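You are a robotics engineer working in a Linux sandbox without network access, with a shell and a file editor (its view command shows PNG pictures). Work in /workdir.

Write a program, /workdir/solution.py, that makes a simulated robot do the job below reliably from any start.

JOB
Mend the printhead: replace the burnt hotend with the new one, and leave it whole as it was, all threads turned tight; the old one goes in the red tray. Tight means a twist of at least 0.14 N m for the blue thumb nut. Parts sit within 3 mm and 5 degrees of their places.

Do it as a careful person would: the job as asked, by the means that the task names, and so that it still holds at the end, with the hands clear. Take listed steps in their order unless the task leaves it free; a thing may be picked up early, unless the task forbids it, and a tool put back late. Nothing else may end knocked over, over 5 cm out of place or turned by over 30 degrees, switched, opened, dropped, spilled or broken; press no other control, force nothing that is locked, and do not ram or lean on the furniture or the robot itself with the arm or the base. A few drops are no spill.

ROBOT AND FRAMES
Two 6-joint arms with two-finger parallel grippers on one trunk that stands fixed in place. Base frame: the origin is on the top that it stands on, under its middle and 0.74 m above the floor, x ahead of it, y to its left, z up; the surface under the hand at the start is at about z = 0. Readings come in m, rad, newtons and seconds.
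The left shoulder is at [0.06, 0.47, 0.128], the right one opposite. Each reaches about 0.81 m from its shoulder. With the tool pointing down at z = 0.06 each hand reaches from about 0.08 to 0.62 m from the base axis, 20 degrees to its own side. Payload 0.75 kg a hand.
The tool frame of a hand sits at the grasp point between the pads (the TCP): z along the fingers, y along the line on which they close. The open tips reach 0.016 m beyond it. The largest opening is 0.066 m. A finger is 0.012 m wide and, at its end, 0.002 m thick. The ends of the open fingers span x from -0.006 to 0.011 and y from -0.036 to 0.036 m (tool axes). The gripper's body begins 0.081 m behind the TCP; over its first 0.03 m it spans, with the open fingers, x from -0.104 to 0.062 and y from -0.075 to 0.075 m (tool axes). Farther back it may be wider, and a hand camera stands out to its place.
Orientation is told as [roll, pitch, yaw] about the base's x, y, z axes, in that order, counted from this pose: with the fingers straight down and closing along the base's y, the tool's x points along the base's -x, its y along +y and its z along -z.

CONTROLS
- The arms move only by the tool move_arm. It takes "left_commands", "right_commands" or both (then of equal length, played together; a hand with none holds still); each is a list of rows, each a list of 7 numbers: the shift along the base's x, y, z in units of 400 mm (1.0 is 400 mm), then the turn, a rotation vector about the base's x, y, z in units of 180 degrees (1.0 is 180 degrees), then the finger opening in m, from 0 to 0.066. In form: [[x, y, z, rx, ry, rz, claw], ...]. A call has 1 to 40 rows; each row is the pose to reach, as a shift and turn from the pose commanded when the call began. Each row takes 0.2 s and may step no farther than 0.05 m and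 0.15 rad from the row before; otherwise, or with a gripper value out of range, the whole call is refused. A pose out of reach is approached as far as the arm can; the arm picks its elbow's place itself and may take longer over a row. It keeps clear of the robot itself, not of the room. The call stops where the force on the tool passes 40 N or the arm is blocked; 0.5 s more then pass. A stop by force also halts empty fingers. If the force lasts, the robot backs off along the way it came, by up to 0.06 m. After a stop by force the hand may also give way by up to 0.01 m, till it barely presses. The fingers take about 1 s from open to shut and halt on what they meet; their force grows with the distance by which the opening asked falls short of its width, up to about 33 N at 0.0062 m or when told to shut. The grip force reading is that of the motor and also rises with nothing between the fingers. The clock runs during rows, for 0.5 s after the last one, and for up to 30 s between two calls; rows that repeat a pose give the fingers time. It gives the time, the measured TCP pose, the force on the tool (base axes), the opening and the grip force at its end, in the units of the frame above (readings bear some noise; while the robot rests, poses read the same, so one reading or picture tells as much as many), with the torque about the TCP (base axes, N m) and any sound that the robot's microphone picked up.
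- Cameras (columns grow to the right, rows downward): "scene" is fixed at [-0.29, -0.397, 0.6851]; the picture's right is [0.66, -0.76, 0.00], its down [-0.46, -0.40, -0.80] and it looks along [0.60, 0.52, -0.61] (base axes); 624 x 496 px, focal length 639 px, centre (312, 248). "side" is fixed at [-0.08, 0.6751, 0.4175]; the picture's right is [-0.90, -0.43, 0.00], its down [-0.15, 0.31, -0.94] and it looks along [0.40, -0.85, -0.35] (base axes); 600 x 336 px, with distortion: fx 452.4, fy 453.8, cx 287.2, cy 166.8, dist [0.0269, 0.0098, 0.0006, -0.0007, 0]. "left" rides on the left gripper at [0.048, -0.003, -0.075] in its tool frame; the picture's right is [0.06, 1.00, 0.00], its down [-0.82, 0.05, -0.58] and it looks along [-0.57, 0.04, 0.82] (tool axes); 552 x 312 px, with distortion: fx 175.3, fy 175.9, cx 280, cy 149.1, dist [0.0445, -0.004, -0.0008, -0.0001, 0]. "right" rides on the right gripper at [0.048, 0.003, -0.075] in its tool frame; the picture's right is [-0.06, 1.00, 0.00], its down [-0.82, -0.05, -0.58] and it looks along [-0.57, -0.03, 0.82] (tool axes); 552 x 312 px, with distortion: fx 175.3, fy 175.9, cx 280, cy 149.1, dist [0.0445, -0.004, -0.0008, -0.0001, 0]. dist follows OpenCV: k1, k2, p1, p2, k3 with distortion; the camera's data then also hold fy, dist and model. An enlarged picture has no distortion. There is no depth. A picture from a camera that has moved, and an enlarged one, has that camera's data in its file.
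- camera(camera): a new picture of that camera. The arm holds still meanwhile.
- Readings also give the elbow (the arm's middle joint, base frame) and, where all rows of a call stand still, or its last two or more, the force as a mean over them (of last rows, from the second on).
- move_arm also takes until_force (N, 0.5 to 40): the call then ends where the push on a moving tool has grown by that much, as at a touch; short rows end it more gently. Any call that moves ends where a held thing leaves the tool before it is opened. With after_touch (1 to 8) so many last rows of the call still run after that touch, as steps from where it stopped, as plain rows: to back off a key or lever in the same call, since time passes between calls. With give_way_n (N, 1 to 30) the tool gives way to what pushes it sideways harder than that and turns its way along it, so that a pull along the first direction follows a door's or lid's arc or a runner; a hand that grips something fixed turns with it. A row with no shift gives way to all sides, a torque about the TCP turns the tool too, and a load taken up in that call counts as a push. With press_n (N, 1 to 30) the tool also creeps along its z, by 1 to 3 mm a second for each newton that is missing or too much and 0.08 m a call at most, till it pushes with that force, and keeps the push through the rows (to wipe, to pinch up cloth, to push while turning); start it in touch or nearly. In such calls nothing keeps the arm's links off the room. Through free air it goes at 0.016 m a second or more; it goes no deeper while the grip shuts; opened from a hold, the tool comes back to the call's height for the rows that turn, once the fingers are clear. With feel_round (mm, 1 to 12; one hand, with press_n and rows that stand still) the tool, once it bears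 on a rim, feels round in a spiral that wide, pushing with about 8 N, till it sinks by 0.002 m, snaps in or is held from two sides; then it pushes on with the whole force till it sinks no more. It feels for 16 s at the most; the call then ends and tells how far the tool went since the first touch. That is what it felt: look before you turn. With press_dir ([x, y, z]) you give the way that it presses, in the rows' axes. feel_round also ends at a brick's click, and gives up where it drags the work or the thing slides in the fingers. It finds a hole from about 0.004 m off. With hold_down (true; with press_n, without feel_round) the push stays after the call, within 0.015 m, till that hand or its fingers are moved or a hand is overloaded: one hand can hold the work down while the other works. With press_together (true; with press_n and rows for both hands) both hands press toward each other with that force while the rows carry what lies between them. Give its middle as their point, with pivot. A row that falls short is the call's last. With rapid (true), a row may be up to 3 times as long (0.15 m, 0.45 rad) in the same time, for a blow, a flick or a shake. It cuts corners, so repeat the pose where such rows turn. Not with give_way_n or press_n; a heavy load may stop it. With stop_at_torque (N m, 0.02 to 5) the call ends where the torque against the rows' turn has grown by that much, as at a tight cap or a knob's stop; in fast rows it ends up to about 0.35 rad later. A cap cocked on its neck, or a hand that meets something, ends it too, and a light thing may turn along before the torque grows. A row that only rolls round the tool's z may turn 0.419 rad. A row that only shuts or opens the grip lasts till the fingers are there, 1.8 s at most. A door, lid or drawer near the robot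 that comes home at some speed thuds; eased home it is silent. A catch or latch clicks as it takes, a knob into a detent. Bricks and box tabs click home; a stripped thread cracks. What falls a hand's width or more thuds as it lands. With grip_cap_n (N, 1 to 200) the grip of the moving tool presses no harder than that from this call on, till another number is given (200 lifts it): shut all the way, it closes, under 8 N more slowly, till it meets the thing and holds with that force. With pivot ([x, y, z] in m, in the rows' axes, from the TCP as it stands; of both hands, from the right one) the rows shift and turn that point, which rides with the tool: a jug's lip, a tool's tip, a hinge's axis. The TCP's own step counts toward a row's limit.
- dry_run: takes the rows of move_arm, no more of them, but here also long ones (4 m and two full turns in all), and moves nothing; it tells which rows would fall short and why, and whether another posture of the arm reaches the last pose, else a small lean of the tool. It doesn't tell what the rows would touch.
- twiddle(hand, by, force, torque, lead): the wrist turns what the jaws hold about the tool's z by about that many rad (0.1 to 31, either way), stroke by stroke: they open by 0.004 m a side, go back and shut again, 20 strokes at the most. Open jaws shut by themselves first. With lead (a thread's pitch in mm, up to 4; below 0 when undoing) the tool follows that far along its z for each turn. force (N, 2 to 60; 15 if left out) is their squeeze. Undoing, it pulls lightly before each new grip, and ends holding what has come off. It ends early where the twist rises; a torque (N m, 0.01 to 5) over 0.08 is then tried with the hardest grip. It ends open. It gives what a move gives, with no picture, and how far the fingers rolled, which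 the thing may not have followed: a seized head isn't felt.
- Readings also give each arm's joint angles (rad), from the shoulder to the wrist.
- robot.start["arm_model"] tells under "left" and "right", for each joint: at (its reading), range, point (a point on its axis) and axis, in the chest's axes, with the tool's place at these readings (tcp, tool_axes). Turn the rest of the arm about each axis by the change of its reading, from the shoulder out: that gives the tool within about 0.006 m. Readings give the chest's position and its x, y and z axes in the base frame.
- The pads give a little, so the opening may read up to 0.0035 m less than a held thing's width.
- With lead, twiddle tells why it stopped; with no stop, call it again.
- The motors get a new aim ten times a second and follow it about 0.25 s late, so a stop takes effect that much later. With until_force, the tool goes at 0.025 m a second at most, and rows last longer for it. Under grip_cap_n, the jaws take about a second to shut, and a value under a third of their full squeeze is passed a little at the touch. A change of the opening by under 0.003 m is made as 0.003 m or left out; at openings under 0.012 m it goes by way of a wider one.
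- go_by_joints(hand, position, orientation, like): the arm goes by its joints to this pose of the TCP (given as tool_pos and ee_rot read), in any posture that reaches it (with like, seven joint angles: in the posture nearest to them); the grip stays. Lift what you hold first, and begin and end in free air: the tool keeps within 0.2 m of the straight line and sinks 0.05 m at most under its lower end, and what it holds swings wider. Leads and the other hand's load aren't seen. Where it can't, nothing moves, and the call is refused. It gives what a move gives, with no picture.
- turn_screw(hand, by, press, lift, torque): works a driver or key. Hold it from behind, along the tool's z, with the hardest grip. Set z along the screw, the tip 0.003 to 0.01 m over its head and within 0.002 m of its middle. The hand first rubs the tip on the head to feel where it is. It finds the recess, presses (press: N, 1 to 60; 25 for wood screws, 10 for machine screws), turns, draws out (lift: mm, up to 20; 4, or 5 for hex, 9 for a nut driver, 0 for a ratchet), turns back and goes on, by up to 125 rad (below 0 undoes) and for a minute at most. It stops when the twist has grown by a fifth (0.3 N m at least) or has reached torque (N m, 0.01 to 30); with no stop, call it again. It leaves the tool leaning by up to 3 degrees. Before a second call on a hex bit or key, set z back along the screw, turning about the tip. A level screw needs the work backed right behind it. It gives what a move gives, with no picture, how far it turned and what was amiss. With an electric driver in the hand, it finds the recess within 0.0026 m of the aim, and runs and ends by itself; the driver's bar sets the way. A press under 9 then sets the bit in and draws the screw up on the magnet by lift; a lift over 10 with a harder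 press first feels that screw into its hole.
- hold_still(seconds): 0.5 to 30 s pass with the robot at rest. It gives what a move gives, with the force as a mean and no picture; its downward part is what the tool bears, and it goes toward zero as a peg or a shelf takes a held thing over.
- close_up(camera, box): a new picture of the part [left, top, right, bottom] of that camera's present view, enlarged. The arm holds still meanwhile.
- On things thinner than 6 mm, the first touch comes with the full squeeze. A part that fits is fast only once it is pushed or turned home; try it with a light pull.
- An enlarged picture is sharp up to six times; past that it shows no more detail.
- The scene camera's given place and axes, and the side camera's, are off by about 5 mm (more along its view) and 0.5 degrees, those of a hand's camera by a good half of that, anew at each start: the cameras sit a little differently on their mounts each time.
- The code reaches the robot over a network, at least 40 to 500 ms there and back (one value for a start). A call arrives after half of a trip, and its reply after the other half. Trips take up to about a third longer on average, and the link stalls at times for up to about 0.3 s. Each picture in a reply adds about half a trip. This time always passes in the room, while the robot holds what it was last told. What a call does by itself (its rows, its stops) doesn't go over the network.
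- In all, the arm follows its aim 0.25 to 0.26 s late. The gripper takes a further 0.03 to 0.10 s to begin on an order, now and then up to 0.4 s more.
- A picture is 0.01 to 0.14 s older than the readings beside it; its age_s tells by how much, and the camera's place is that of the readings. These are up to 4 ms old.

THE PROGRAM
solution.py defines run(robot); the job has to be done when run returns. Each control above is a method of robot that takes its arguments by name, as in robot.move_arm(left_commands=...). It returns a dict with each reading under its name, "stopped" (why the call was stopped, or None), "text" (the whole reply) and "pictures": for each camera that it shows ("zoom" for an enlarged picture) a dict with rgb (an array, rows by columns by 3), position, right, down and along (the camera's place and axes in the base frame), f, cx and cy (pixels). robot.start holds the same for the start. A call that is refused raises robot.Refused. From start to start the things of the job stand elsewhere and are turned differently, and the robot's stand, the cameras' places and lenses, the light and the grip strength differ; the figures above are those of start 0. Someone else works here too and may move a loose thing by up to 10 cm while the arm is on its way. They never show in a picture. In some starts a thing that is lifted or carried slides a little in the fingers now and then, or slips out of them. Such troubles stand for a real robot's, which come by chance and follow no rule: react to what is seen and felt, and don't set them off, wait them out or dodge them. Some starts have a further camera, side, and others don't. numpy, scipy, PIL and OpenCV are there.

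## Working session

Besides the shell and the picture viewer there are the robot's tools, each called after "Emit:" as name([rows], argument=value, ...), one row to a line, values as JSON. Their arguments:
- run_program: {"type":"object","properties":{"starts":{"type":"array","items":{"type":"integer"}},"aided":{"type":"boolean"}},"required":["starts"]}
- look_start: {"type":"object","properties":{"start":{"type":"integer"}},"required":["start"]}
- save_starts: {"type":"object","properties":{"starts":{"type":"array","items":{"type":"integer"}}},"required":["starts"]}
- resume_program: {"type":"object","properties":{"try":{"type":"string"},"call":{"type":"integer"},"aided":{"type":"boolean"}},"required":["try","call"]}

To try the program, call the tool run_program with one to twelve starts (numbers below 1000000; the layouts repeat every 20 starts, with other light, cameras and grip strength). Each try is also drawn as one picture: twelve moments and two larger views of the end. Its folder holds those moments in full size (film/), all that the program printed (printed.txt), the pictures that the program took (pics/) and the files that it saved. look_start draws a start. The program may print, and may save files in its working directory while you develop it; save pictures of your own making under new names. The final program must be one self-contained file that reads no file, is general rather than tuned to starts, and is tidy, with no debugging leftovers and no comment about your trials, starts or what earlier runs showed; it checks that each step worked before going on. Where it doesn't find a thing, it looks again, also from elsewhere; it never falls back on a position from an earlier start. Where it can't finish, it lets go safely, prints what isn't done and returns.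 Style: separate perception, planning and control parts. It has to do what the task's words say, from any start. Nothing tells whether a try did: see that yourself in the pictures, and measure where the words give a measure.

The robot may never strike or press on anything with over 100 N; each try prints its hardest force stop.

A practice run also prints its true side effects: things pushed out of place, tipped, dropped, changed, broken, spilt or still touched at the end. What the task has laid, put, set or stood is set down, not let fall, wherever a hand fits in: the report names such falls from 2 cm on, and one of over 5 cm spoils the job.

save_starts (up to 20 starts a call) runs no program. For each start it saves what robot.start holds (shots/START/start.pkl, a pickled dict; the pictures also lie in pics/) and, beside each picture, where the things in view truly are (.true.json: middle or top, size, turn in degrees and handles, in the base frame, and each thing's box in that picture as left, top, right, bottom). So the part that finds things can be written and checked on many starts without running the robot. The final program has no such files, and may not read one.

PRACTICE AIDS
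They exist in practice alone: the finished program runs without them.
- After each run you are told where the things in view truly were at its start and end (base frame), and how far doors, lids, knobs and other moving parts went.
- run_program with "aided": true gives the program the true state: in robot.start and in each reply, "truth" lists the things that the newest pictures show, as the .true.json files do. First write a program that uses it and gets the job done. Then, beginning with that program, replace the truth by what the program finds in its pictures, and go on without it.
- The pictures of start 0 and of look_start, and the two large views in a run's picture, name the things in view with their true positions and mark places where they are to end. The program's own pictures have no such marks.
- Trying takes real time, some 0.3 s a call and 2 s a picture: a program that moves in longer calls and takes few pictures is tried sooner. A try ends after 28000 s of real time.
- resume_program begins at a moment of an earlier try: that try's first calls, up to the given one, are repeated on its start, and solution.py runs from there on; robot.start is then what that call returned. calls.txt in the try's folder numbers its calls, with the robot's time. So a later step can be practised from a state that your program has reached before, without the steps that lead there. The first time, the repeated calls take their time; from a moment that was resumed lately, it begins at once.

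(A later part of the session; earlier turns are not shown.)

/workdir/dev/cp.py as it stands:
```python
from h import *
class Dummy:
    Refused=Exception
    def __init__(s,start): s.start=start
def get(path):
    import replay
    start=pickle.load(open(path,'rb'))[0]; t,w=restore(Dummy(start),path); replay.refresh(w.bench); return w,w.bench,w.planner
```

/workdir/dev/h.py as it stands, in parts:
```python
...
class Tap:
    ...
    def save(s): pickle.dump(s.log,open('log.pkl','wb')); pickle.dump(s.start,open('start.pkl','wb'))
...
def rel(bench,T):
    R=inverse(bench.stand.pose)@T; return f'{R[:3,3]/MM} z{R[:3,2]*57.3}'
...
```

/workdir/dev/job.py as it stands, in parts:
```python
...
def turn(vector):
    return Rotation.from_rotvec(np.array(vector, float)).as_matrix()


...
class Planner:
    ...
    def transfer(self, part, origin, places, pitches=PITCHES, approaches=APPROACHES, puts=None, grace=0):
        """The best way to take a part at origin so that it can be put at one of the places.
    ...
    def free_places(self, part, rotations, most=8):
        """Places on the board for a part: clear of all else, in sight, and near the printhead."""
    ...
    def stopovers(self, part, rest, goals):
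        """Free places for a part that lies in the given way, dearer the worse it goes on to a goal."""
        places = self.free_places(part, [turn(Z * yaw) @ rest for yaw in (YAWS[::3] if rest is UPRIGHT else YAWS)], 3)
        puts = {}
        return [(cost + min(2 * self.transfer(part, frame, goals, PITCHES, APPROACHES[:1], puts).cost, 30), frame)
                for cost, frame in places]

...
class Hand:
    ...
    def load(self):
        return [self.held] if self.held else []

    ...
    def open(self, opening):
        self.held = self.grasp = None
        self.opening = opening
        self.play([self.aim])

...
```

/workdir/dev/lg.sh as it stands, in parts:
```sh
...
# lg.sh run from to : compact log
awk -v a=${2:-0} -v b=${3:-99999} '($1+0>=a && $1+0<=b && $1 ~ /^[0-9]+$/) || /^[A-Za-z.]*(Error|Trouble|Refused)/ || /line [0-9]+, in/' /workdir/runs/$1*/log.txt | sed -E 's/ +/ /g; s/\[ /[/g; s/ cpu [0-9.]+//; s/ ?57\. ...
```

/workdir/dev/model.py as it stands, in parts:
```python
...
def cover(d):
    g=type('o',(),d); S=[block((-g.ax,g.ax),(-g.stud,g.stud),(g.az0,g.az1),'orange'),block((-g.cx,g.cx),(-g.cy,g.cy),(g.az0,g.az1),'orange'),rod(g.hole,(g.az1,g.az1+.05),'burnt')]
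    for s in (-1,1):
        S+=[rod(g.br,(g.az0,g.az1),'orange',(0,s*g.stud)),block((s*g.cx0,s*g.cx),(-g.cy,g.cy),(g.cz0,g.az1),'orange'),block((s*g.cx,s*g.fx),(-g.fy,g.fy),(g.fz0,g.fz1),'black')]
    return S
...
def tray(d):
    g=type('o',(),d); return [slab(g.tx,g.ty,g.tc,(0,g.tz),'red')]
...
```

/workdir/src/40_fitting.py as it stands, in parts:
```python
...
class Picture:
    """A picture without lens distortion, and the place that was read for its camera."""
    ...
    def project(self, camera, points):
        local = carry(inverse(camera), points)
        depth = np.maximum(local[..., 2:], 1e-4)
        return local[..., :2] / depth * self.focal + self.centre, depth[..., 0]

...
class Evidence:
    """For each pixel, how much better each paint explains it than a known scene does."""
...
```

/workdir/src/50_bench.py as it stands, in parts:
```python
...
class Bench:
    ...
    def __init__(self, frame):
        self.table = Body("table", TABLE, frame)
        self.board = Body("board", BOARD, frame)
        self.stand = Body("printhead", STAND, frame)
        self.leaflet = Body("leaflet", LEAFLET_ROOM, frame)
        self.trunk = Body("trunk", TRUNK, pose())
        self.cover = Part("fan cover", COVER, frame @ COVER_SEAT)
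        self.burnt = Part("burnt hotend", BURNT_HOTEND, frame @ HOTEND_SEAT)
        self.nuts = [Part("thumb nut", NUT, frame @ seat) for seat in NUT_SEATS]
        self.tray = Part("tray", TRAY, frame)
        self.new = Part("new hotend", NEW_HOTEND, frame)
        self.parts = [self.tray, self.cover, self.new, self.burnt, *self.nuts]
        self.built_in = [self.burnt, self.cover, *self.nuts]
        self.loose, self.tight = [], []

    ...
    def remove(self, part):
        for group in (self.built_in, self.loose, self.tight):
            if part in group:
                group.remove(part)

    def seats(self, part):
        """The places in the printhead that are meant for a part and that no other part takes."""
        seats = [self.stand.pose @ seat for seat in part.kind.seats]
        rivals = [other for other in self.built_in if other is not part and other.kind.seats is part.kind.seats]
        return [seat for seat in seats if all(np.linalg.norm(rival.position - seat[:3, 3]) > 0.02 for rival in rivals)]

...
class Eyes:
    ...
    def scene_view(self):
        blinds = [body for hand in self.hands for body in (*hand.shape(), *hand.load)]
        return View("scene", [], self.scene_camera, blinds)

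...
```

```bash
cd /workdir/dev; ls ../runs/028_start{3,4,5}/cp_* | xargs -n1 basename | tr '\n' ' '; cat > t24.py <<'EOF'
from cp import *
import glob
def last(run): return sorted(glob.glob(f'../runs/{run}/cp_*.pkl'),key=lambda f:int(f.split('_')[-1][:-4]))[-1]
if __name__=='__main__':
  for run in ('028_start4','028_start5'):
    w,b,P=get(last(run)); print(run,[(p.name[:3],rel(b,p.pose)[:22]) for p in b.loose], b.cover.radius)
    pl=P.free_places(b.cover,[turn(Z*y) for y in YAWS[:6:3]]); print([(round(c,1),rel(b,f)[:22]) for c,f in pl])
    print(P.transfer(b.cover,b.cover.pose,pl)[:2],P.transfer(b.cover,b.cover.pose,[(0,b.cover.pose)])[:2])
  w,b,P=get(last('028_start3')); print([(p.name[:3],rel(b,p.pose)) for p in b.loose])
  print(P.transfer(b.new,b.new.pose,[(0,b.new.pose)])[:2],P.transfer(b.new,b.new.pose,[(0,b.new.pose)],grace=1)[:2])
  pl=P.stopovers(b.new,LYING,[(0,s) for s in b.seats(b.new)]); print([(round(c,1),rel(b,f)[:22]) for c,f in pl][::4])
EOF
python3 t24.py; cd ..; for s in 7 12 13; do echo S$s; grep -h "burnt\|TROUBLE\|SOUND" runs/028_start$s/log.txt | sed -E 's/ +/ /g; s/\[ /[/g; s/ cpu [0-9.]+//; s/ tool .*//; s/look . bench .* \| //; s/burnt hotend/B/' | awk 'NR>8 && NR<24' | cut -c1-130; done
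```

```text
cp_109.pkl cp_222.pkl cp_260.pkl cp_300.pkl cp_314.pkl cp_328.pkl cp_342.pkl cp_356.pkl cp_370.pkl cp_384.pkl cp_398.pkl cp_8.pkl cp_140.pkl cp_240.pkl cp_252.pkl cp_264.pkl cp_276.pkl cp_288.pkl cp_300.pkl cp_312.pkl cp_324.pkl cp_8.pkl cp_106.pkl cp_212.pkl cp_224.pkl cp_236.pkl cp_248.pkl cp_260.pkl cp_272.pkl cp_284.pkl cp_296.pkl cp_8.pkl 028_start4 [('tra', '[ -14.3 -205.4    0.3]'), ('new', '[-62.2 105.4  10.8] z['), ('thu', '[   4.8 -103.7    5.9]'), ('thu', '[ 76.8 171.4   6.3] z[')] 0.05028134782646553
[]
(inf, None) (np.float64(1.3988546660494918), <job.Hand object at 0x7f49cb2bc7d0>)
028_start5 [('tra', '[ -15.8 -205.5    0.1]'), ('new', '[-11.1 124.   11.4] z['), ('thu', '[ 89.2 -10.4   6.6] z['), ('thu', '[ 90.2 230.1   6.8] z[')] 0.05028134782646553
[]
(inf, None) (np.float64(1.3583574780967946), <job.Hand object at 0x7f49cb2bd950>)
[('tra', '[ -16.6 -205.3    0.7] z[-0.2  0.  57.3]'), ('new', '[-54.6 176.5  11.5] z[49.6 28.7  0.1]'), ('thu', '[   3.6 -104.1    6.8] z[-0.6  0.3 57.3]'), ('thu', '[ 76.7 111.6   7.7] z[ 0.1 -0.6 57.3]'), ('fan', '[ 54.1 220.3  15.2] z[-0.1 -0.2 57.3]'), ('bur', '[ -15.8 -205.7   15.1] z[ -0.8 -57.3   0. ]')]
(np.float64(3.881698573274231), <job.Hand object at 0x7f49e45a68b0>) (np.float64(3.881698573274231), <job.Hand object at 0x7f49e45a68b0>)
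[(np.float64(12.8), '[-11.  108.   11.6] z['), (np.float64(31.2), '[  72.2 -108.3   11.8]')]
S7
 292 391 TROUBLE the B is not where it was expected
 292 391 B [(4, 134), (3, 114)] at [-15.1 -205. 14.4] z[28.7 -49.6 -0.4] T[-9 -201 15] y29 t90
 299 399 <gone> B
 300 399 <find_seated> B False
 305 399 <find> B scene False [214.6 -133.7 26.4] [28.7 -49.6 -0.4]
 310 399 <find> B scene False [214.6 -133.7 26.4] [28.7 -49.6 -0.4]
 316 409 <find> B left False [214.6 -133.7 26.4] [28.7 -49.6 -0.4]
 323 414 <find> B left False [214.6 -133.7 26.4] [28.7 -49.6 -0.4]
 328 419 <find> B left False [214.6 -133.7 26.4] [28.7 -49.6 -0.4]
 335 431 <find> B right False [214.6 -133.7 26.4] [28.7 -49.6 -0.4]
 342 436 <find> B right False [214.6 -133.7 26.4] [28.7 -49.6 -0.4]
 348 440 <find> B right False [214.6 -133.7 26.4] [28.7 -49.6 -0.4]
 348 440 TROUBLE the B is not in sight
 357 447 <find_seated> B False
 362 447 <find> B scene False [214.6 -133.7 26.4] [28.7 -49.6 -0.4]
S12
 296 415 TROUBLE the B is not where it was expected
 296 415 B [(33, 147), (7, 81)] at [-14.5 -203.8 16.2] z[-0.2 -57.3 1.2] T[-15 -202 15] y0 t90
 303 422 <gone> B
 304 422 <find_seated> B False
 309 422 <find> B scene False [275.4 -181.8 28.2] [0.4 -57.3 1.2]
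 314 422 <find> B scene False [275.4 -181.8 28.2] [0.4 -57.3 1.2]
 319 436 <find> B left False [275.4 -181.8 28.2] [0.4 -57.3 1.2]
 324 442 <find> B left False [275.4 -181.8 28.2] [0.4 -57.3 1.2]
 329 447 <find> B left False [275.4 -181.8 28.2] [0.4 -57.3 1.2]
 336 459 <find> B right False [275.4 -181.8 28.2] [0.4 -57.3 1.2]
 342 465 <find> B right False [275.4 -181.8 28.2] [0.4 -57.3 1.2]
 348 470 <find> B right False [275.4 -181.8 28.2] [0.4 -57.3 1.2]
 348 470 TROUBLE the B is not in sight
 357 477 <find_seated> B False
 362 477 <find> B scene False [275.4 -181.8 28.2] [0.4 -57.3 1.2]
S13
 287 449 TROUBLE the B is not where it was expected
 287 449 B [(7, 131), (6, 137)] at [-15.5 -204.8 14.7] z[57.3 -0.2 0. ] T[-15 -199 15] y90 t90
 294 459 <gone> B
 295 459 <find_seated> B False
 299 459 <find> B scene False [225.3 -184.2 26.7] [57.3 -0. 0. ]
 303 459 <find> B scene False [225.3 -184.2 26.7] [57.3 -0. 0. ]
 308 473 <find> B left True [-180.4 112.7 10.9] [-57.2 3.5 0. ]
 309 481 == scrap B
 309 481 TROUBLE neither hand can move the B
 317 481 <gone> B
 318 481 <find_seated> B False
 322 481 <find> B scene False [-180.4 112.7 10.9] [-57.2 3.5 0. ]
 326 481 <find> B scene False [-180.4 112.7 10.9] [-57.2 3.5 0. ]
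 331 515 <find> B left True [-180.1 112.2 10.9] [-57.2 3.9 0. ]
 338 523 <gone> B
```

```bash
cd /workdir/dev; cat > t25.py <<'EOF'
from cp import *
import json,glob
from t24 import last
def pic(run,n):
    f=glob.glob(f'../runs/{run}/pics/{n:03d}_*.png')[0]; d=json.load(open(f[:-4]+'.json')); d['rgb']=np.array(Image.open(f).convert('RGB')); return Picture(d)
if __name__=='__main__':
  out=[]
  for run,n,cp in (('028_start7',301,None),('028_start12',305,None),('028_start13',296,None)):
    cps=sorted(glob.glob(f'../runs/{run}/cp_*.pkl'),key=lambda f:int(f.split('_')[-1][:-4])); 
    cp=[c for c in cps if int(c.split('_')[-1][:-4])<n][-1]
    w,b,P=get(cp); b.remove(b.burnt); v=w.eyes.scene_view(); v.pictures=[pic(run,n)]
    ev=Evidence(v,b.bodies); uv,_=v.pictures[0].project(v.pose,b.tray.position); x,y=uv.astype(int); x=min(x,560); y=min(y,430)
    im=v.pictures[0].rgb[y-60:y+60,x-60:x+60]
    g=[np.clip(ev.gain[PAINT[p]][(y-60)//2:(y-60)//2+60,(x-60)//2:(x-60)//2+60]*200+100,0,255).astype(np.uint8) for p in ('burnt','black')]
    out.append(np.hstack([cv2.resize(i if i.ndim==3 else np.dstack([i]*3),(300,300),interpolation=cv2.INTER_NEAREST) for i in (im,*g)]))
    print(im[50:70:3,60].tolist())
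  Image.fromarray(np.vstack(out)).save('../view/a.png')
EOF
python3 t25.py
```

```text
Traceback (most recent call last):
  File "/workdir/dev/t25.py", line 11, in <module>
    w,b,P=get(cp); b.remove(b.burnt); v=w.eyes.scene_view(); v.pictures=[pic(run,n)]
                                                                         ~~~^^^^^^^
  File "/workdir/dev/t25.py", line 5, in pic
    f=glob.glob(f'../runs/{run}/pics/{n:03d}_*.png')[0]; d=json.load(open(f[:-4]+'.json')); d['rgb']=np.array(Image.open(f).convert('RGB')); return Picture(d)
      ~~~~~~~~~~~~~~~~~~~~~~~~~~~~~~~~~~~~~~~~~~~~~~^^^
IndexError: list index out of range
```

View /workdir/view/a.png

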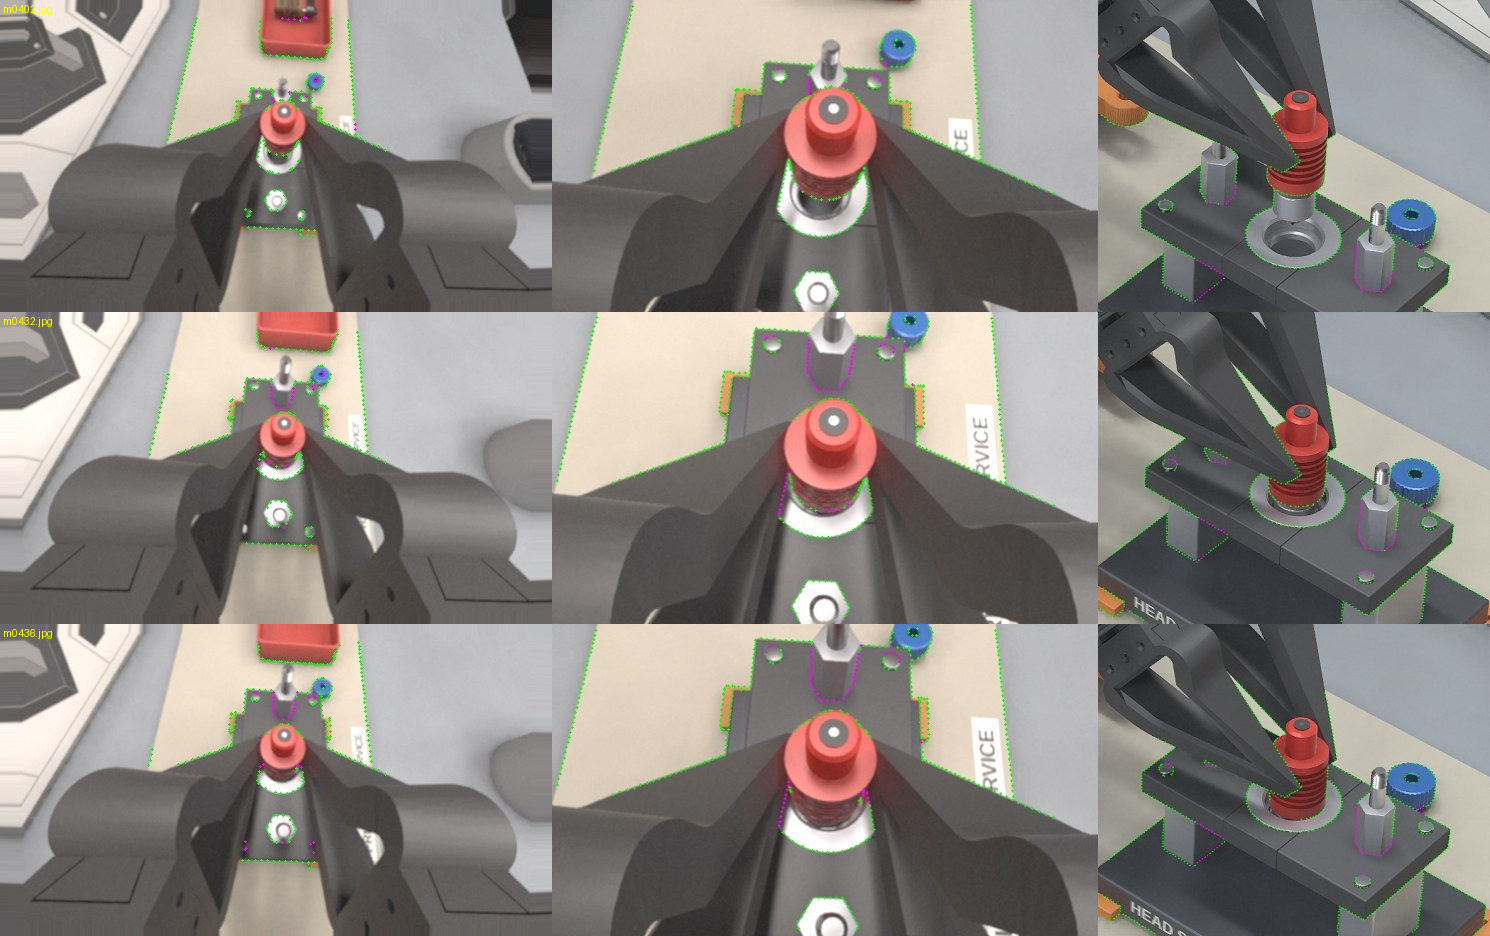

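```bash
cd /workdir; ls; wc -l src/*.py; cat solution.py; ls runs | tail -30
```

```text
build.py
dev
mont.py
pics
runs
shots
solution.py
src
src_027
src_old1
start0
view
  170 src/10_geometry.py
  152 src/20_solids.py
  140 src/30_things.py
  338 src/40_fitting.py
  269 src/50_bench.py
  196 src/60_plan.py
  179 src/70_hand.py
  371 src/80_work.py
   50 src/90_job.py
 1865 total
import sys; sys.path.insert(0,'/workdir/dev')
from h import *
run=guarded(lambda robot: whole(robot,most=8))
020_start6
021_start19
021_start2
021_start6
022_start19
022_start2
022_start6
023_start6
024_start0
024_start11
024_start2
024_start6
025_start0
025_start21
026_start0
026_start11
026_start2
026_start6
027_start0
027_start11
027_start2
027_start6
028_start1
028_start12
028_start13
028_start19
028_start3
028_start4
028_start5
028_start7
```

```bash
cd /workdir; cat src/00*.py src/10_*.py src/20_*.py src/30_*.py
```

```text
import contextlib
import functools
import itertools
from collections import namedtuple

import cv2
import numpy as np
from scipy.spatial import ConvexHull
from scipy.spatial.transform import Rotation

MM = 0.001
DEG = np.pi / 180
X, Y, Z = np.eye(3)


# ======================================================================================
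# Geometry: poses are 4 x 4 matrices, lengths are metres
# ======================================================================================

def unit(v):
    return np.asarray(v, float) / np.linalg.norm(v)


def turn(vector):
    return Rotation.from_rotvec(np.array(vector, float)).as_matrix()


def turn_vector(rotation):
    return Rotation.from_matrix(np.array(rotation)).as_rotvec()


def angle_between(a, b):
    return float(np.arccos(np.clip(unit(a) @ unit(b), -1, 1)))


def swing(a, b):
    """The shortest rotation that takes direction a to direction b."""
    axis = np.cross(a, b)
    if np.linalg.norm(axis) < 1e-9:
        axis = np.cross(a, X if abs(unit(a)[0]) < 0.9 else Y)
    return turn(unit(axis) * angle_between(a, b))


def pose(position=(0, 0, 0), rotation=np.eye(3)):
    result = np.eye(4)
    result[:3, :3], result[:3, 3] = rotation, position
    return result


def inverse(frame):
    return pose(-frame[:3, :3].T @ frame[:3, 3], frame[:3, :3].T)


def carry(frame, points):
    return np.asarray(points, float) @ frame[:3, :3].T + frame[:3, 3]


def shifted(frame, shift):
    return pose(frame[:3, 3] + shift, frame[:3, :3])


def nudged(frame, step):
    """The frame shifted by step[:3] and turned about its origin by step[3:] (base axes)."""
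    return pose(frame[:3, 3] + step[:3], turn(step[3:]) @ frame[:3, :3])


def step_between(start, end):
    return np.r_[end[:3, 3] - start[:3, 3], turn_vector(end[:3, :3] @ start[:3, :3].T)]


def spun(frame, angle):
    """The frame turned about its own z."""
    return frame @ pose(rotation=turn(Z * angle))


def turned_about(frame, point, vector):
    return pose(point, turn(vector)) @ shifted(frame, -point)


def wrapped(angle):
    return (angle + np.pi) % (2 * np.pi) - np.pi


FINGERS_DOWN = np.diag([-1.0, 1.0, -1.0])


class Chain:
    """Kinematics of one arm, from the model that the robot gives."""

    MOVING = [0, 1, 3, 4, 5, 6]
    INWARD_SWING = 1.33

    def __init__(self, start, side):
        model = start["arm_model"][side]
        chest = np.array(start["chest position"])
        self.rest = np.array(model["at"])[self.MOVING]
        self.limits = np.array(model["range"])[self.MOVING]
        self.limits[0, 1] = self.INWARD_SWING
        self.points = np.array(model["point"])[self.MOVING] + chest
        self.axes = np.array([unit(model["axis"][i]) for i in self.MOVING])
        axes = Rotation.from_matrix(np.array(model["tool_axes"]).T).as_matrix()
        self.tool = pose(np.array(model["tcp"]) + chest, axes)
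        self.span = np.linalg.norm(self.points[[2, 4]] - self.points[[1, 2]], axis=1).sum()

    def lay_out(self, joints):
        """The tool's pose, and each joint's place and axis."""
        turns = Rotation.from_rotvec(self.axes * (joints - self.rest)[:, None]).as_matrix()
        link, points, axes = np.eye(4), [], []
        for rotation, point, axis in zip(turns, self.points, self.axes):
            points.append(carry(link, point))
            axes.append(link[:3, :3] @ axis)
            link = link @ pose(point - rotation @ point, rotation)
        return link @ self.tool, np.array(points), np.array(axes)

    def forward(self, joints):
        return self.lay_out(joints)[0]

    def jacobian(self, joints):
        tool, points, axes = self.lay_out(joints)
        return tool, np.vstack([np.cross(axes, tool[:3, 3] - points).T, axes.T])

    def posture(self, target):
        """The joint angles for a pose with the elbow up and the wrist bent down, or None."""
        wrist = carry(target @ inverse(self.tool), self.points[4])
        if np.linalg.norm(wrist - self.points[1]) > self.span:
            return None
        now, then = (point - self.points[0] for point in (self.points[4], wrist))
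        seed = self.rest.copy()
        seed[0] += wrapped(np.arctan2(then[1], then[0]) - np.arctan2(now[1], now[0])) * self.axes[0, 2]
        joints = self.solve(target, seed)
        if joints is not None:
            if wrapped(joints[4]) < 0:
                joints[3:] = joints[3] + np.pi, -joints[4], joints[5] + np.pi
            joints[3:] = wrapped(joints[3:])
        return joints

    def solve(self, target, seed):
        """The joint angles near seed that give the target pose, or None."""
        joints = np.array(seed, float)
        for _ in range(40):
            tool, jacobian = self.jacobian(joints)
            error = step_between(tool, target)
            if np.abs(error).max() < 1e-6:
                return joints
            step = np.linalg.solve(jacobian.T @ jacobian + 1e-6 * np.eye(6), jacobian.T @ error)
            joints += step / max(1.0, np.abs(step).max() / 0.4)
        return None

    def margins(self, joints):
        return np.minimum(joints - self.limits[:, 0], self.limits[:, 1] - joints)

    def line(self, joints, target, stride=0.02):
        """Joint angles, one set a row, that lead the tool straight to the target, or None."""
        here = self.forward(joints)
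        step = step_between(here, target)
        count = int(max(np.linalg.norm(step[:3]) / stride, np.linalg.norm(step[3:]) / 0.1)) + 1
        path = []
        for k in range(1, count + 1):
            joints = self.solve(nudged(here, step * k / count), joints)
            if joints is None or self.margins(joints).min() < -0.05:
                return None
            path.append(joints)
        return path

    def sweep(self, start, end):
        """Joint angles, one set a row, that change evenly from start to end."""
        tools = [self.forward(joints) for joints in np.linspace(start, end, 9)]
        steps = np.array([step_between(a, b) for a, b in zip(tools, tools[1:])])
        pace = max(np.linalg.norm(steps[:, :3], axis=1).max() / 0.03, np.linalg.norm(steps[:, 3:], axis=1).max() / 0.11)
        return list(np.linspace(start, end, int(8 * pace) + 2)[1:])


# ======================================================================================
# Shapes: every thing is a few convex solids, each of one paint
# ======================================================================================

PAINTS = {
    "nothing": (128, 128, 128), "robot": (32, 31, 31), "table": (115, 120, 130),
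    "board": (160, 148, 125), "grey": (100, 100, 105), "black": (40, 40, 42),
    "steel": (135, 135, 138), "burnt": (60, 43, 34), "orange": (185, 95, 42),
    "blue": (35, 70, 150), "red": (160, 40, 38), "tray": (165, 66, 62), "bore": (14, 20, 40),
}
PAINT = {name: index for index, name in enumerate(PAINTS)}
ROUGH = np.inf
FAR = 0.03
BOTH = (-1, 1)


class Solid:
    """The convex hull of some corners, true to the real thing within error (both in mm)."""

    def __init__(self, corners, paint, error=0.15):
        self.corners = np.array(corners, float) * MM
        self.paint, self.error = PAINT[paint], error * MM
        hull = ConvexHull(self.corners)
        self.planes = hull.equations[np.unique(hull.equations.round(7), axis=0, return_index=True)[1]]
        self.middle = (self.corners.min(axis=0) + self.corners.max(axis=0)) / 2
        self.radius = np.linalg.norm(self.corners - self.middle, axis=1).max()
        face, corner = np.nonzero(hull.neighbors > np.arange(len(hull.neighbors))[:, None])
        normals = hull.equations[np.c_[face, hull.neighbors[face, corner]], :3]
        ends = np.c_[hull.simplices[face, (corner + 1) % 3], hull.simplices[face, (corner + 2) % 3]]
        flatness = (normals[:, 0] * normals[:, 1]).sum(axis=1)
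        self.edges, self.edge_normals = ends[flatness < 0.99999], normals[flatness < 0.99999]

    def skin(self):
        """Points along the edges, the closer together the smaller the solid is."""
        spacing = max(2 * MM, self.radius / 10)
        points = np.concatenate([np.linspace(a, b, int(np.linalg.norm(b - a) / spacing) + 2)
                                 for a, b in self.corners[self.edges]])
        return points[np.unique((points / spacing).round(), axis=0, return_index=True)[1]]

    def entry(self, origin, rays):
        """How far each unit ray goes before it enters the solid (inf where it misses)."""
        result = np.full(len(rays), np.inf)
        offset = self.middle - origin
        near = np.flatnonzero(offset @ offset - (rays @ offset) ** 2 < self.radius ** 2)
        slope = rays[near] @ self.planes[:, :3].T
        reach = -(self.planes[:, :3] @ origin + self.planes[:, 3]) / (slope + 1e-15)
        enter = np.where(slope < 0, reach, -np.inf).max(axis=1)
        leave = np.where(slope < 0, np.inf, reach).min(axis=1)
        hit = (enter < leave) & (enter > 0)
        result[near[hit]] = enter[hit]
        return result

    def distance(self, points):
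        """A lower bound on how near the points come, below zero inside and FAR at most."""
        near = points[((points - self.middle) ** 2).sum(axis=1) < (self.radius + FAR) ** 2]
        return (near @ self.planes[:, :3].T + self.planes[:, 3]).max(axis=1).min(initial=FAR)


def block(xs, ys, zs, paint, bevel=0.0, **error):
    corners = np.array(list(itertools.product(xs, ys, zs)), float)
    if bevel:
        inward = np.sign(corners.mean(axis=0) - corners) * bevel
        corners = np.concatenate([corners + inward * (1 - axis) for axis in (X, Y, Z)])
    return Solid(corners, paint, **error)


def drum(profile, paint, at=(0, 0), sides=36, **error):
    """A solid of revolution about z from (radius, height) pairs."""
    angles = np.arange(sides) * 2 * np.pi / sides
    return Solid([(at[0] + radius * np.cos(a), at[1] + radius * np.sin(a), height)
                  for radius, height in profile for a in angles], paint, **error)


def rod(radius, zs, paint, at=(0, 0), sides=36, **error):
    return drum([(radius, z) for z in zs], paint, at, sides, **error)


def basin(half_x, half_y, corner, floor, height, taper, paint):
    """A floor and four walls with rounded upright edges, narrower by taper at the foot."""
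    rim = [np.array([sx * (half_x - corner + corner * np.cos(a)), sy * (half_y - corner + corner * np.sin(a))])
           for sx in BOTH for sy in BOTH for a in np.linspace(0, np.pi / 2, 5)]
    walls = [[point for point in rim if s * point[k] > half - corner / 3]
             for k, half in enumerate((half_x, half_y)) for s in BOTH]
    foot = 1 - taper / np.array([half_x, half_y])
    return [Solid([*((*point * foot, 0) for point in outline), *((*point, top) for point in outline)], paint, 0.8)
            for outline, top in ((rim, floor), *((wall, height) for wall in walls))]


class Body:
    """A shape at its believed pose."""

    def __init__(self, name, solids, frame):
        self.name, self.solids, self.pose = name, solids, np.array(frame)
        self.radius = max(np.linalg.norm(solid.middle) + solid.radius for solid in solids)

    def at(self, frame):
        return Body(self.name, self.solids, frame)

    @property
    def position(self):
        return self.pose[:3, 3].copy()

    @property
    def axis(self):
        return self.pose[:3, 2].copy()

    @property
    def skin(self):
        return carry(self.pose, np.concatenate([solid.skin for solid in self.solids]))

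    @property
    def bottom(self):
        return min(carry(self.pose, solid.corners)[:, 2].min() for solid in self.solids)

    def entry(self, origin, rays):
        """Range and paint of what each ray meets first on this body."""
        local_origin, local_rays = carry(inverse(self.pose), origin), rays @ self.pose[:3, :3]
        ranges = np.array([solid.entry(local_origin, local_rays) for solid in self.solids])
        first = ranges.argmin(axis=0)
        return ranges.min(axis=0), np.array([solid.paint for solid in self.solids])[first]

    def distance(self, points):
        local = carry(inverse(self.pose), points)
        local = local[(local ** 2).sum(axis=1) < (self.radius + FAR) ** 2]
        return min(solid.distance(local) for solid in self.solids) if len(local) else FAR


def gap(bodies, others):
    """How near two sets of bodies come to each other, FAR at most."""
    pairs = [(a, b) for a in bodies for b in others
             if np.linalg.norm(a.position - b.position) < a.radius + b.radius + FAR]
    return min((b.distance(a.skin) for pair in pairs for a, b in (pair, pair[::-1])), default=FAR)


def slack(shift_mm, turn_deg, rise_mm=None, tilt_deg=None):
    """Uncertainty of a pose; height and tilt may be known better or worse than the rest."""
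    rise_mm = shift_mm if rise_mm is None else rise_mm
    tilt_deg = turn_deg if tilt_deg is None else tilt_deg
    return np.r_[np.array([shift_mm, shift_mm, rise_mm]) * MM,
                 np.array([tilt_deg, tilt_deg, turn_deg]) * DEG]


def cast(bodies, origin, rays):
    """Range, paint and body number of what each ray meets first."""
    ranges, paints = map(np.array, zip(*(body.entry(origin, rays) for body in bodies)))
    owner = ranges.argmin(axis=0)
    nearest = ranges.min(axis=0)
    paint = np.where(np.isinf(nearest), PAINT["nothing"], paints[owner, np.arange(len(rays))])
    return nearest, paint, np.where(np.isinf(nearest), -1, owner)


# ======================================================================================
# The things of the job, in mm. The stand's frame is on the board under its middle, with y
# along its length; the board uses the same frame. Loose parts have theirs in their middle,
# with z up as they are built in and y along the line on which the fingers take them.
# ======================================================================================

BOARD_THICKNESS = 12 * MM
BOARD_X, BOARD_Y = (-95, 125), (-300, 300)
STUD_SPAN = 38
TRAY_FLOOR = 4 * MM
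TRAY_INSIDE = np.array([36, 51, 22]) * MM

TABLE = [block((-500, 700), (-900, 900), (-40, -12), "table", error=ROUGH)]
BOARD = [block(BOARD_X, BOARD_Y, (-12, 0), "board", bevel=1.5),
         block((-34, -26), (160, 230), (0, 4), "grey", error=ROUGH),
         *(rod(15, (0, 25.7), "grey", (-30, y)) for y in (160, 230)),
         *(block((sx * x, sx * 51.5), (sy * y, sy * 71.5), (0, 4.5), "orange")
           for sx in BOTH for sy in BOTH for x, y in ((45.5, 49.5), (29.5, 65.5)))]
LEAFLET_ROOM = [Solid([(x, y, z) for z in (-12, 270) for x in (139 + 0.35 * z, 400) for y in (low, low + 200)],
                      "robot", ROUGH) for low in range(-400, 400, 200)]
STAND = [block((-45, 45), (-65, 65), (0, 14), "black", bevel=1.0),
         block((-27, 27), (-55, 55), (50, 60), "black", bevel=0.5),
         rod(18.5, (60, 60.2), "steel"),
         *(block((-16, 16), (s * 36, s * 52), (14, 50), "steel") for s in BOTH),
         *(rod(6.5, (60, 80), "steel", (0, s * STUD_SPAN), 6, error=0.4) for s in BOTH),
         *(rod(2.5, (80, 97), "steel", (0, s * STUD_SPAN), 12) for s in BOTH),
         *(rod(2.7, (60, 61.7), "steel", (sx * 20, sy * 48), 16) for sx in BOTH for sy in BOTH)]


def hotend_shape(paint, block_paint, nozzle_paint):
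    return [drum([(0.5, -30.5), (3.3, -27.5), (3.3, -24.5)], nozzle_paint, sides=12, error=ROUGH),
            rod(7.9, (-24.5, -13), block_paint),
            rod(2, (-13, -8), "steel", sides=12, error=ROUGH),
            rod(10.9, (-8, 17.5), paint),
            drum([(5.9, 17.5), (5.9, 28.4), (4.6, 29.5)], paint),
            rod(3, (29.5, 30.5), "black", sides=12, error=ROUGH)]


# Where the parts belong, in the stand's frame.
HOTEND_SEAT = pose((0, 0, 62.5 * MM))
COVER_SEAT = pose((0, 0, 75.5 * MM), turn(Z * 90 * DEG))
NUT_SEATS = [pose((0, s * STUD_SPAN * MM, 96.5 * MM)) for s in BOTH]
HOTEND_SEATS = [HOTEND_SEAT]

# Where on its axis the fingers take a part, how wide it is there and how far along them it sits.
Grip = namedtuple("Grip", "height width depth")
NUT_GRIP = Grip(2 * MM, 20 * MM, 12 * MM)
COVER_GRIP = Grip(2 * MM, 54 * MM, 8 * MM)
HOTEND_GRIPS = [Grip(10 * MM, 22 * MM, 10 * MM), Grip(-19.5 * MM, 16 * MM, 11 * MM)]

# paint: what a thing is spotted by. rests: the ways it can lie, the handiest first. spins: how
# many turns about z leave it as it is. entries: the heights over its seat at which it meets
# the printhead. squeeze: the force to hold it with.
Kind = namedtuple("Kind", "solids paint rests spins seats entries grips squeeze", defaults=[None] * 4)
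UPRIGHT, LYING, UPSIDE_DOWN = (turn(Y * angle * DEG) for angle in (0, 90, 180))
ROUND = 24

TRAY = Kind(basin(45, 60, 8.3, 4, 23, 2, "tray"), "tray", [UPRIGHT], 2)
NUT = Kind([drum([(9.95, -2.6), (10.25, -1.6), (10.25, 5.7), (9.7, 6.5)], "blue", error=0.3),
            rod(6.5, (-6.5, -2.5), "blue"),
            *(rod(3, (s * 6.5, s * 6.55), "bore", sides=20, error=1) for s in BOTH)],
           "blue", [UPRIGHT, LYING, UPSIDE_DOWN], ROUND, NUT_SEATS, [7 * MM], [NUT_GRIP], 20)
COVER = Kind([block((-STUD_SPAN, STUD_SPAN), (-9, 9), (4.5, 14.3), "orange"),
              block((-16, 16), (-21, 21), (4.5, 14.3), "orange"),
              *(rod(10, (4.5, 14.3), "orange", (s * STUD_SPAN, 0)) for s in BOTH),
              *(block((-16, 16), (s * 19, s * 21), (-14.5, 14.3), "orange") for s in BOTH),
              *(block((-14, 14), (s * 21, s * 27), (-14, 13.9), "black") for s in BOTH)],
             "orange", [UPRIGHT, UPSIDE_DOWN], 2, [COVER_SEAT], [17 * MM], [COVER_GRIP], 25)
NEW_HOTEND, BURNT_HOTEND = (Kind(hotend_shape(*paints), paints[0], [LYING], ROUND, HOTEND_SEATS,
                                 [23 * MM, 5.3 * MM], HOTEND_GRIPS, 30)
                            for paints in (("red", "steel", "orange"), ("burnt", "black", "black")))


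class Part(Body):
    """A loose thing."""

    def __init__(self, name, kind, frame):
        super().__init__(name, kind.solids, frame)
        self.kind = kind

    def resting(self, rotation, ground):
        """Its pose when it lies, turned so, on a point of some surface."""
        return pose(ground - Z * self.at(pose(rotation=rotation)).bottom, rotation)

    def stands_round(self, frame):
        """Whether, at that pose, a turn about the upright leaves it as it is."""
        return self.kind.spins == ROUND and abs(frame[2, 2]) > 0.95

    def lies_round(self, frame):
        return self.kind.spins == ROUND and not self.stands_round(frame)

    def alike(self, frame):
        """The poses in which it fills the same room as at frame and has its y level."""
        if self.lies_round(frame):
            level = spun(frame, np.arctan2(frame[2, 1], frame[2, 0]))
            return [level, spun(level, np.pi)]
        return [spun(frame, 2 * np.pi * k / self.kind.spins) for k in range(self.kind.spins)]


def hold_at(grip, pitch):
    """A part's pose in the tool's frame when the fingers come at that angle to its axis."""
    return pose((PAD_MIDDLE, 0, grip.depth)) @ inverse(pose(Z * grip.height, FINGERS_DOWN @ turn(Y * pitch)))


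def squared(hold):
    """A part's pose in the tool's frame, turned as two flat pads turn it."""
    height = (PADS - hold[:3, 3]) @ hold[:3, 2]
    axis = unit(hold[:3, 2] * [1, 0, 1])
    return pose(carry(hold, Z * height) - axis * height, np.c_[np.cross(Y, axis), Y, axis])


# The robot's own shape. Fingers and gripper are in the tool's frame.
FINGERTIP = 16 * MM
PAD_MIDDLE = 2.7 * MM
PADS = X * PAD_MIDDLE + Z * 10 * MM
FULL_OPENING = 0.066


@functools.lru_cache(maxsize=256)
def finger_shape(*openings):
    """The room that both fingers take at all the openings: the tapering ends exactly, the rest roughly."""
    tip, middle = ((-1.5, 8.55), (-0.1, 1.55), 16), ((-18.2, 17.35), (4.55, 22.6), -30)
    knuckle, root = ((-28, 27), (4.5, 26), -48), ((-28, 27), (4.5, 28), -82)
    return [Solid([(x, s * (opening / 2 / MM + y), z) for xs, ys, z in sections
                   for x in xs for y in ys for opening in openings], "robot", error)
            for s in BOTH for sections, error in (((tip, middle), 0.15), ((middle, knuckle, root), ROUGH))]


GRIPPER = [block((-36, 36), (-75, 75), (-108, -81), "robot", error=ROUGH),
           block((-32, 32), (-32, 32), (-225, -108), "robot", error=ROUGH),
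           block((30, 63), (-10, 10), (-92, -64), "robot", error=ROUGH),
           block((-118, -30), (-23, 23), (-146, -102), "robot", error=ROUGH)]
ARM_LINK = [rod(38, (-20, 320), "robot", sides=12, error=ROUGH)]
TRUNK = [rod(48, (0, 36), "robot", sides=16, error=ROUGH),
         rod(44, (36, 115), "robot", sides=16, error=ROUGH),
         *(Solid([(24 * np.cos(a) - 0.34 * (z - 115), 22 * np.sin(a), z)
                  for a in np.arange(12) * np.pi / 6 for z in (low, low + 150)], "robot", ROUGH)
           for low in range(115, 900, 150))]cat: 'src/00*.py': No such file or directory
```

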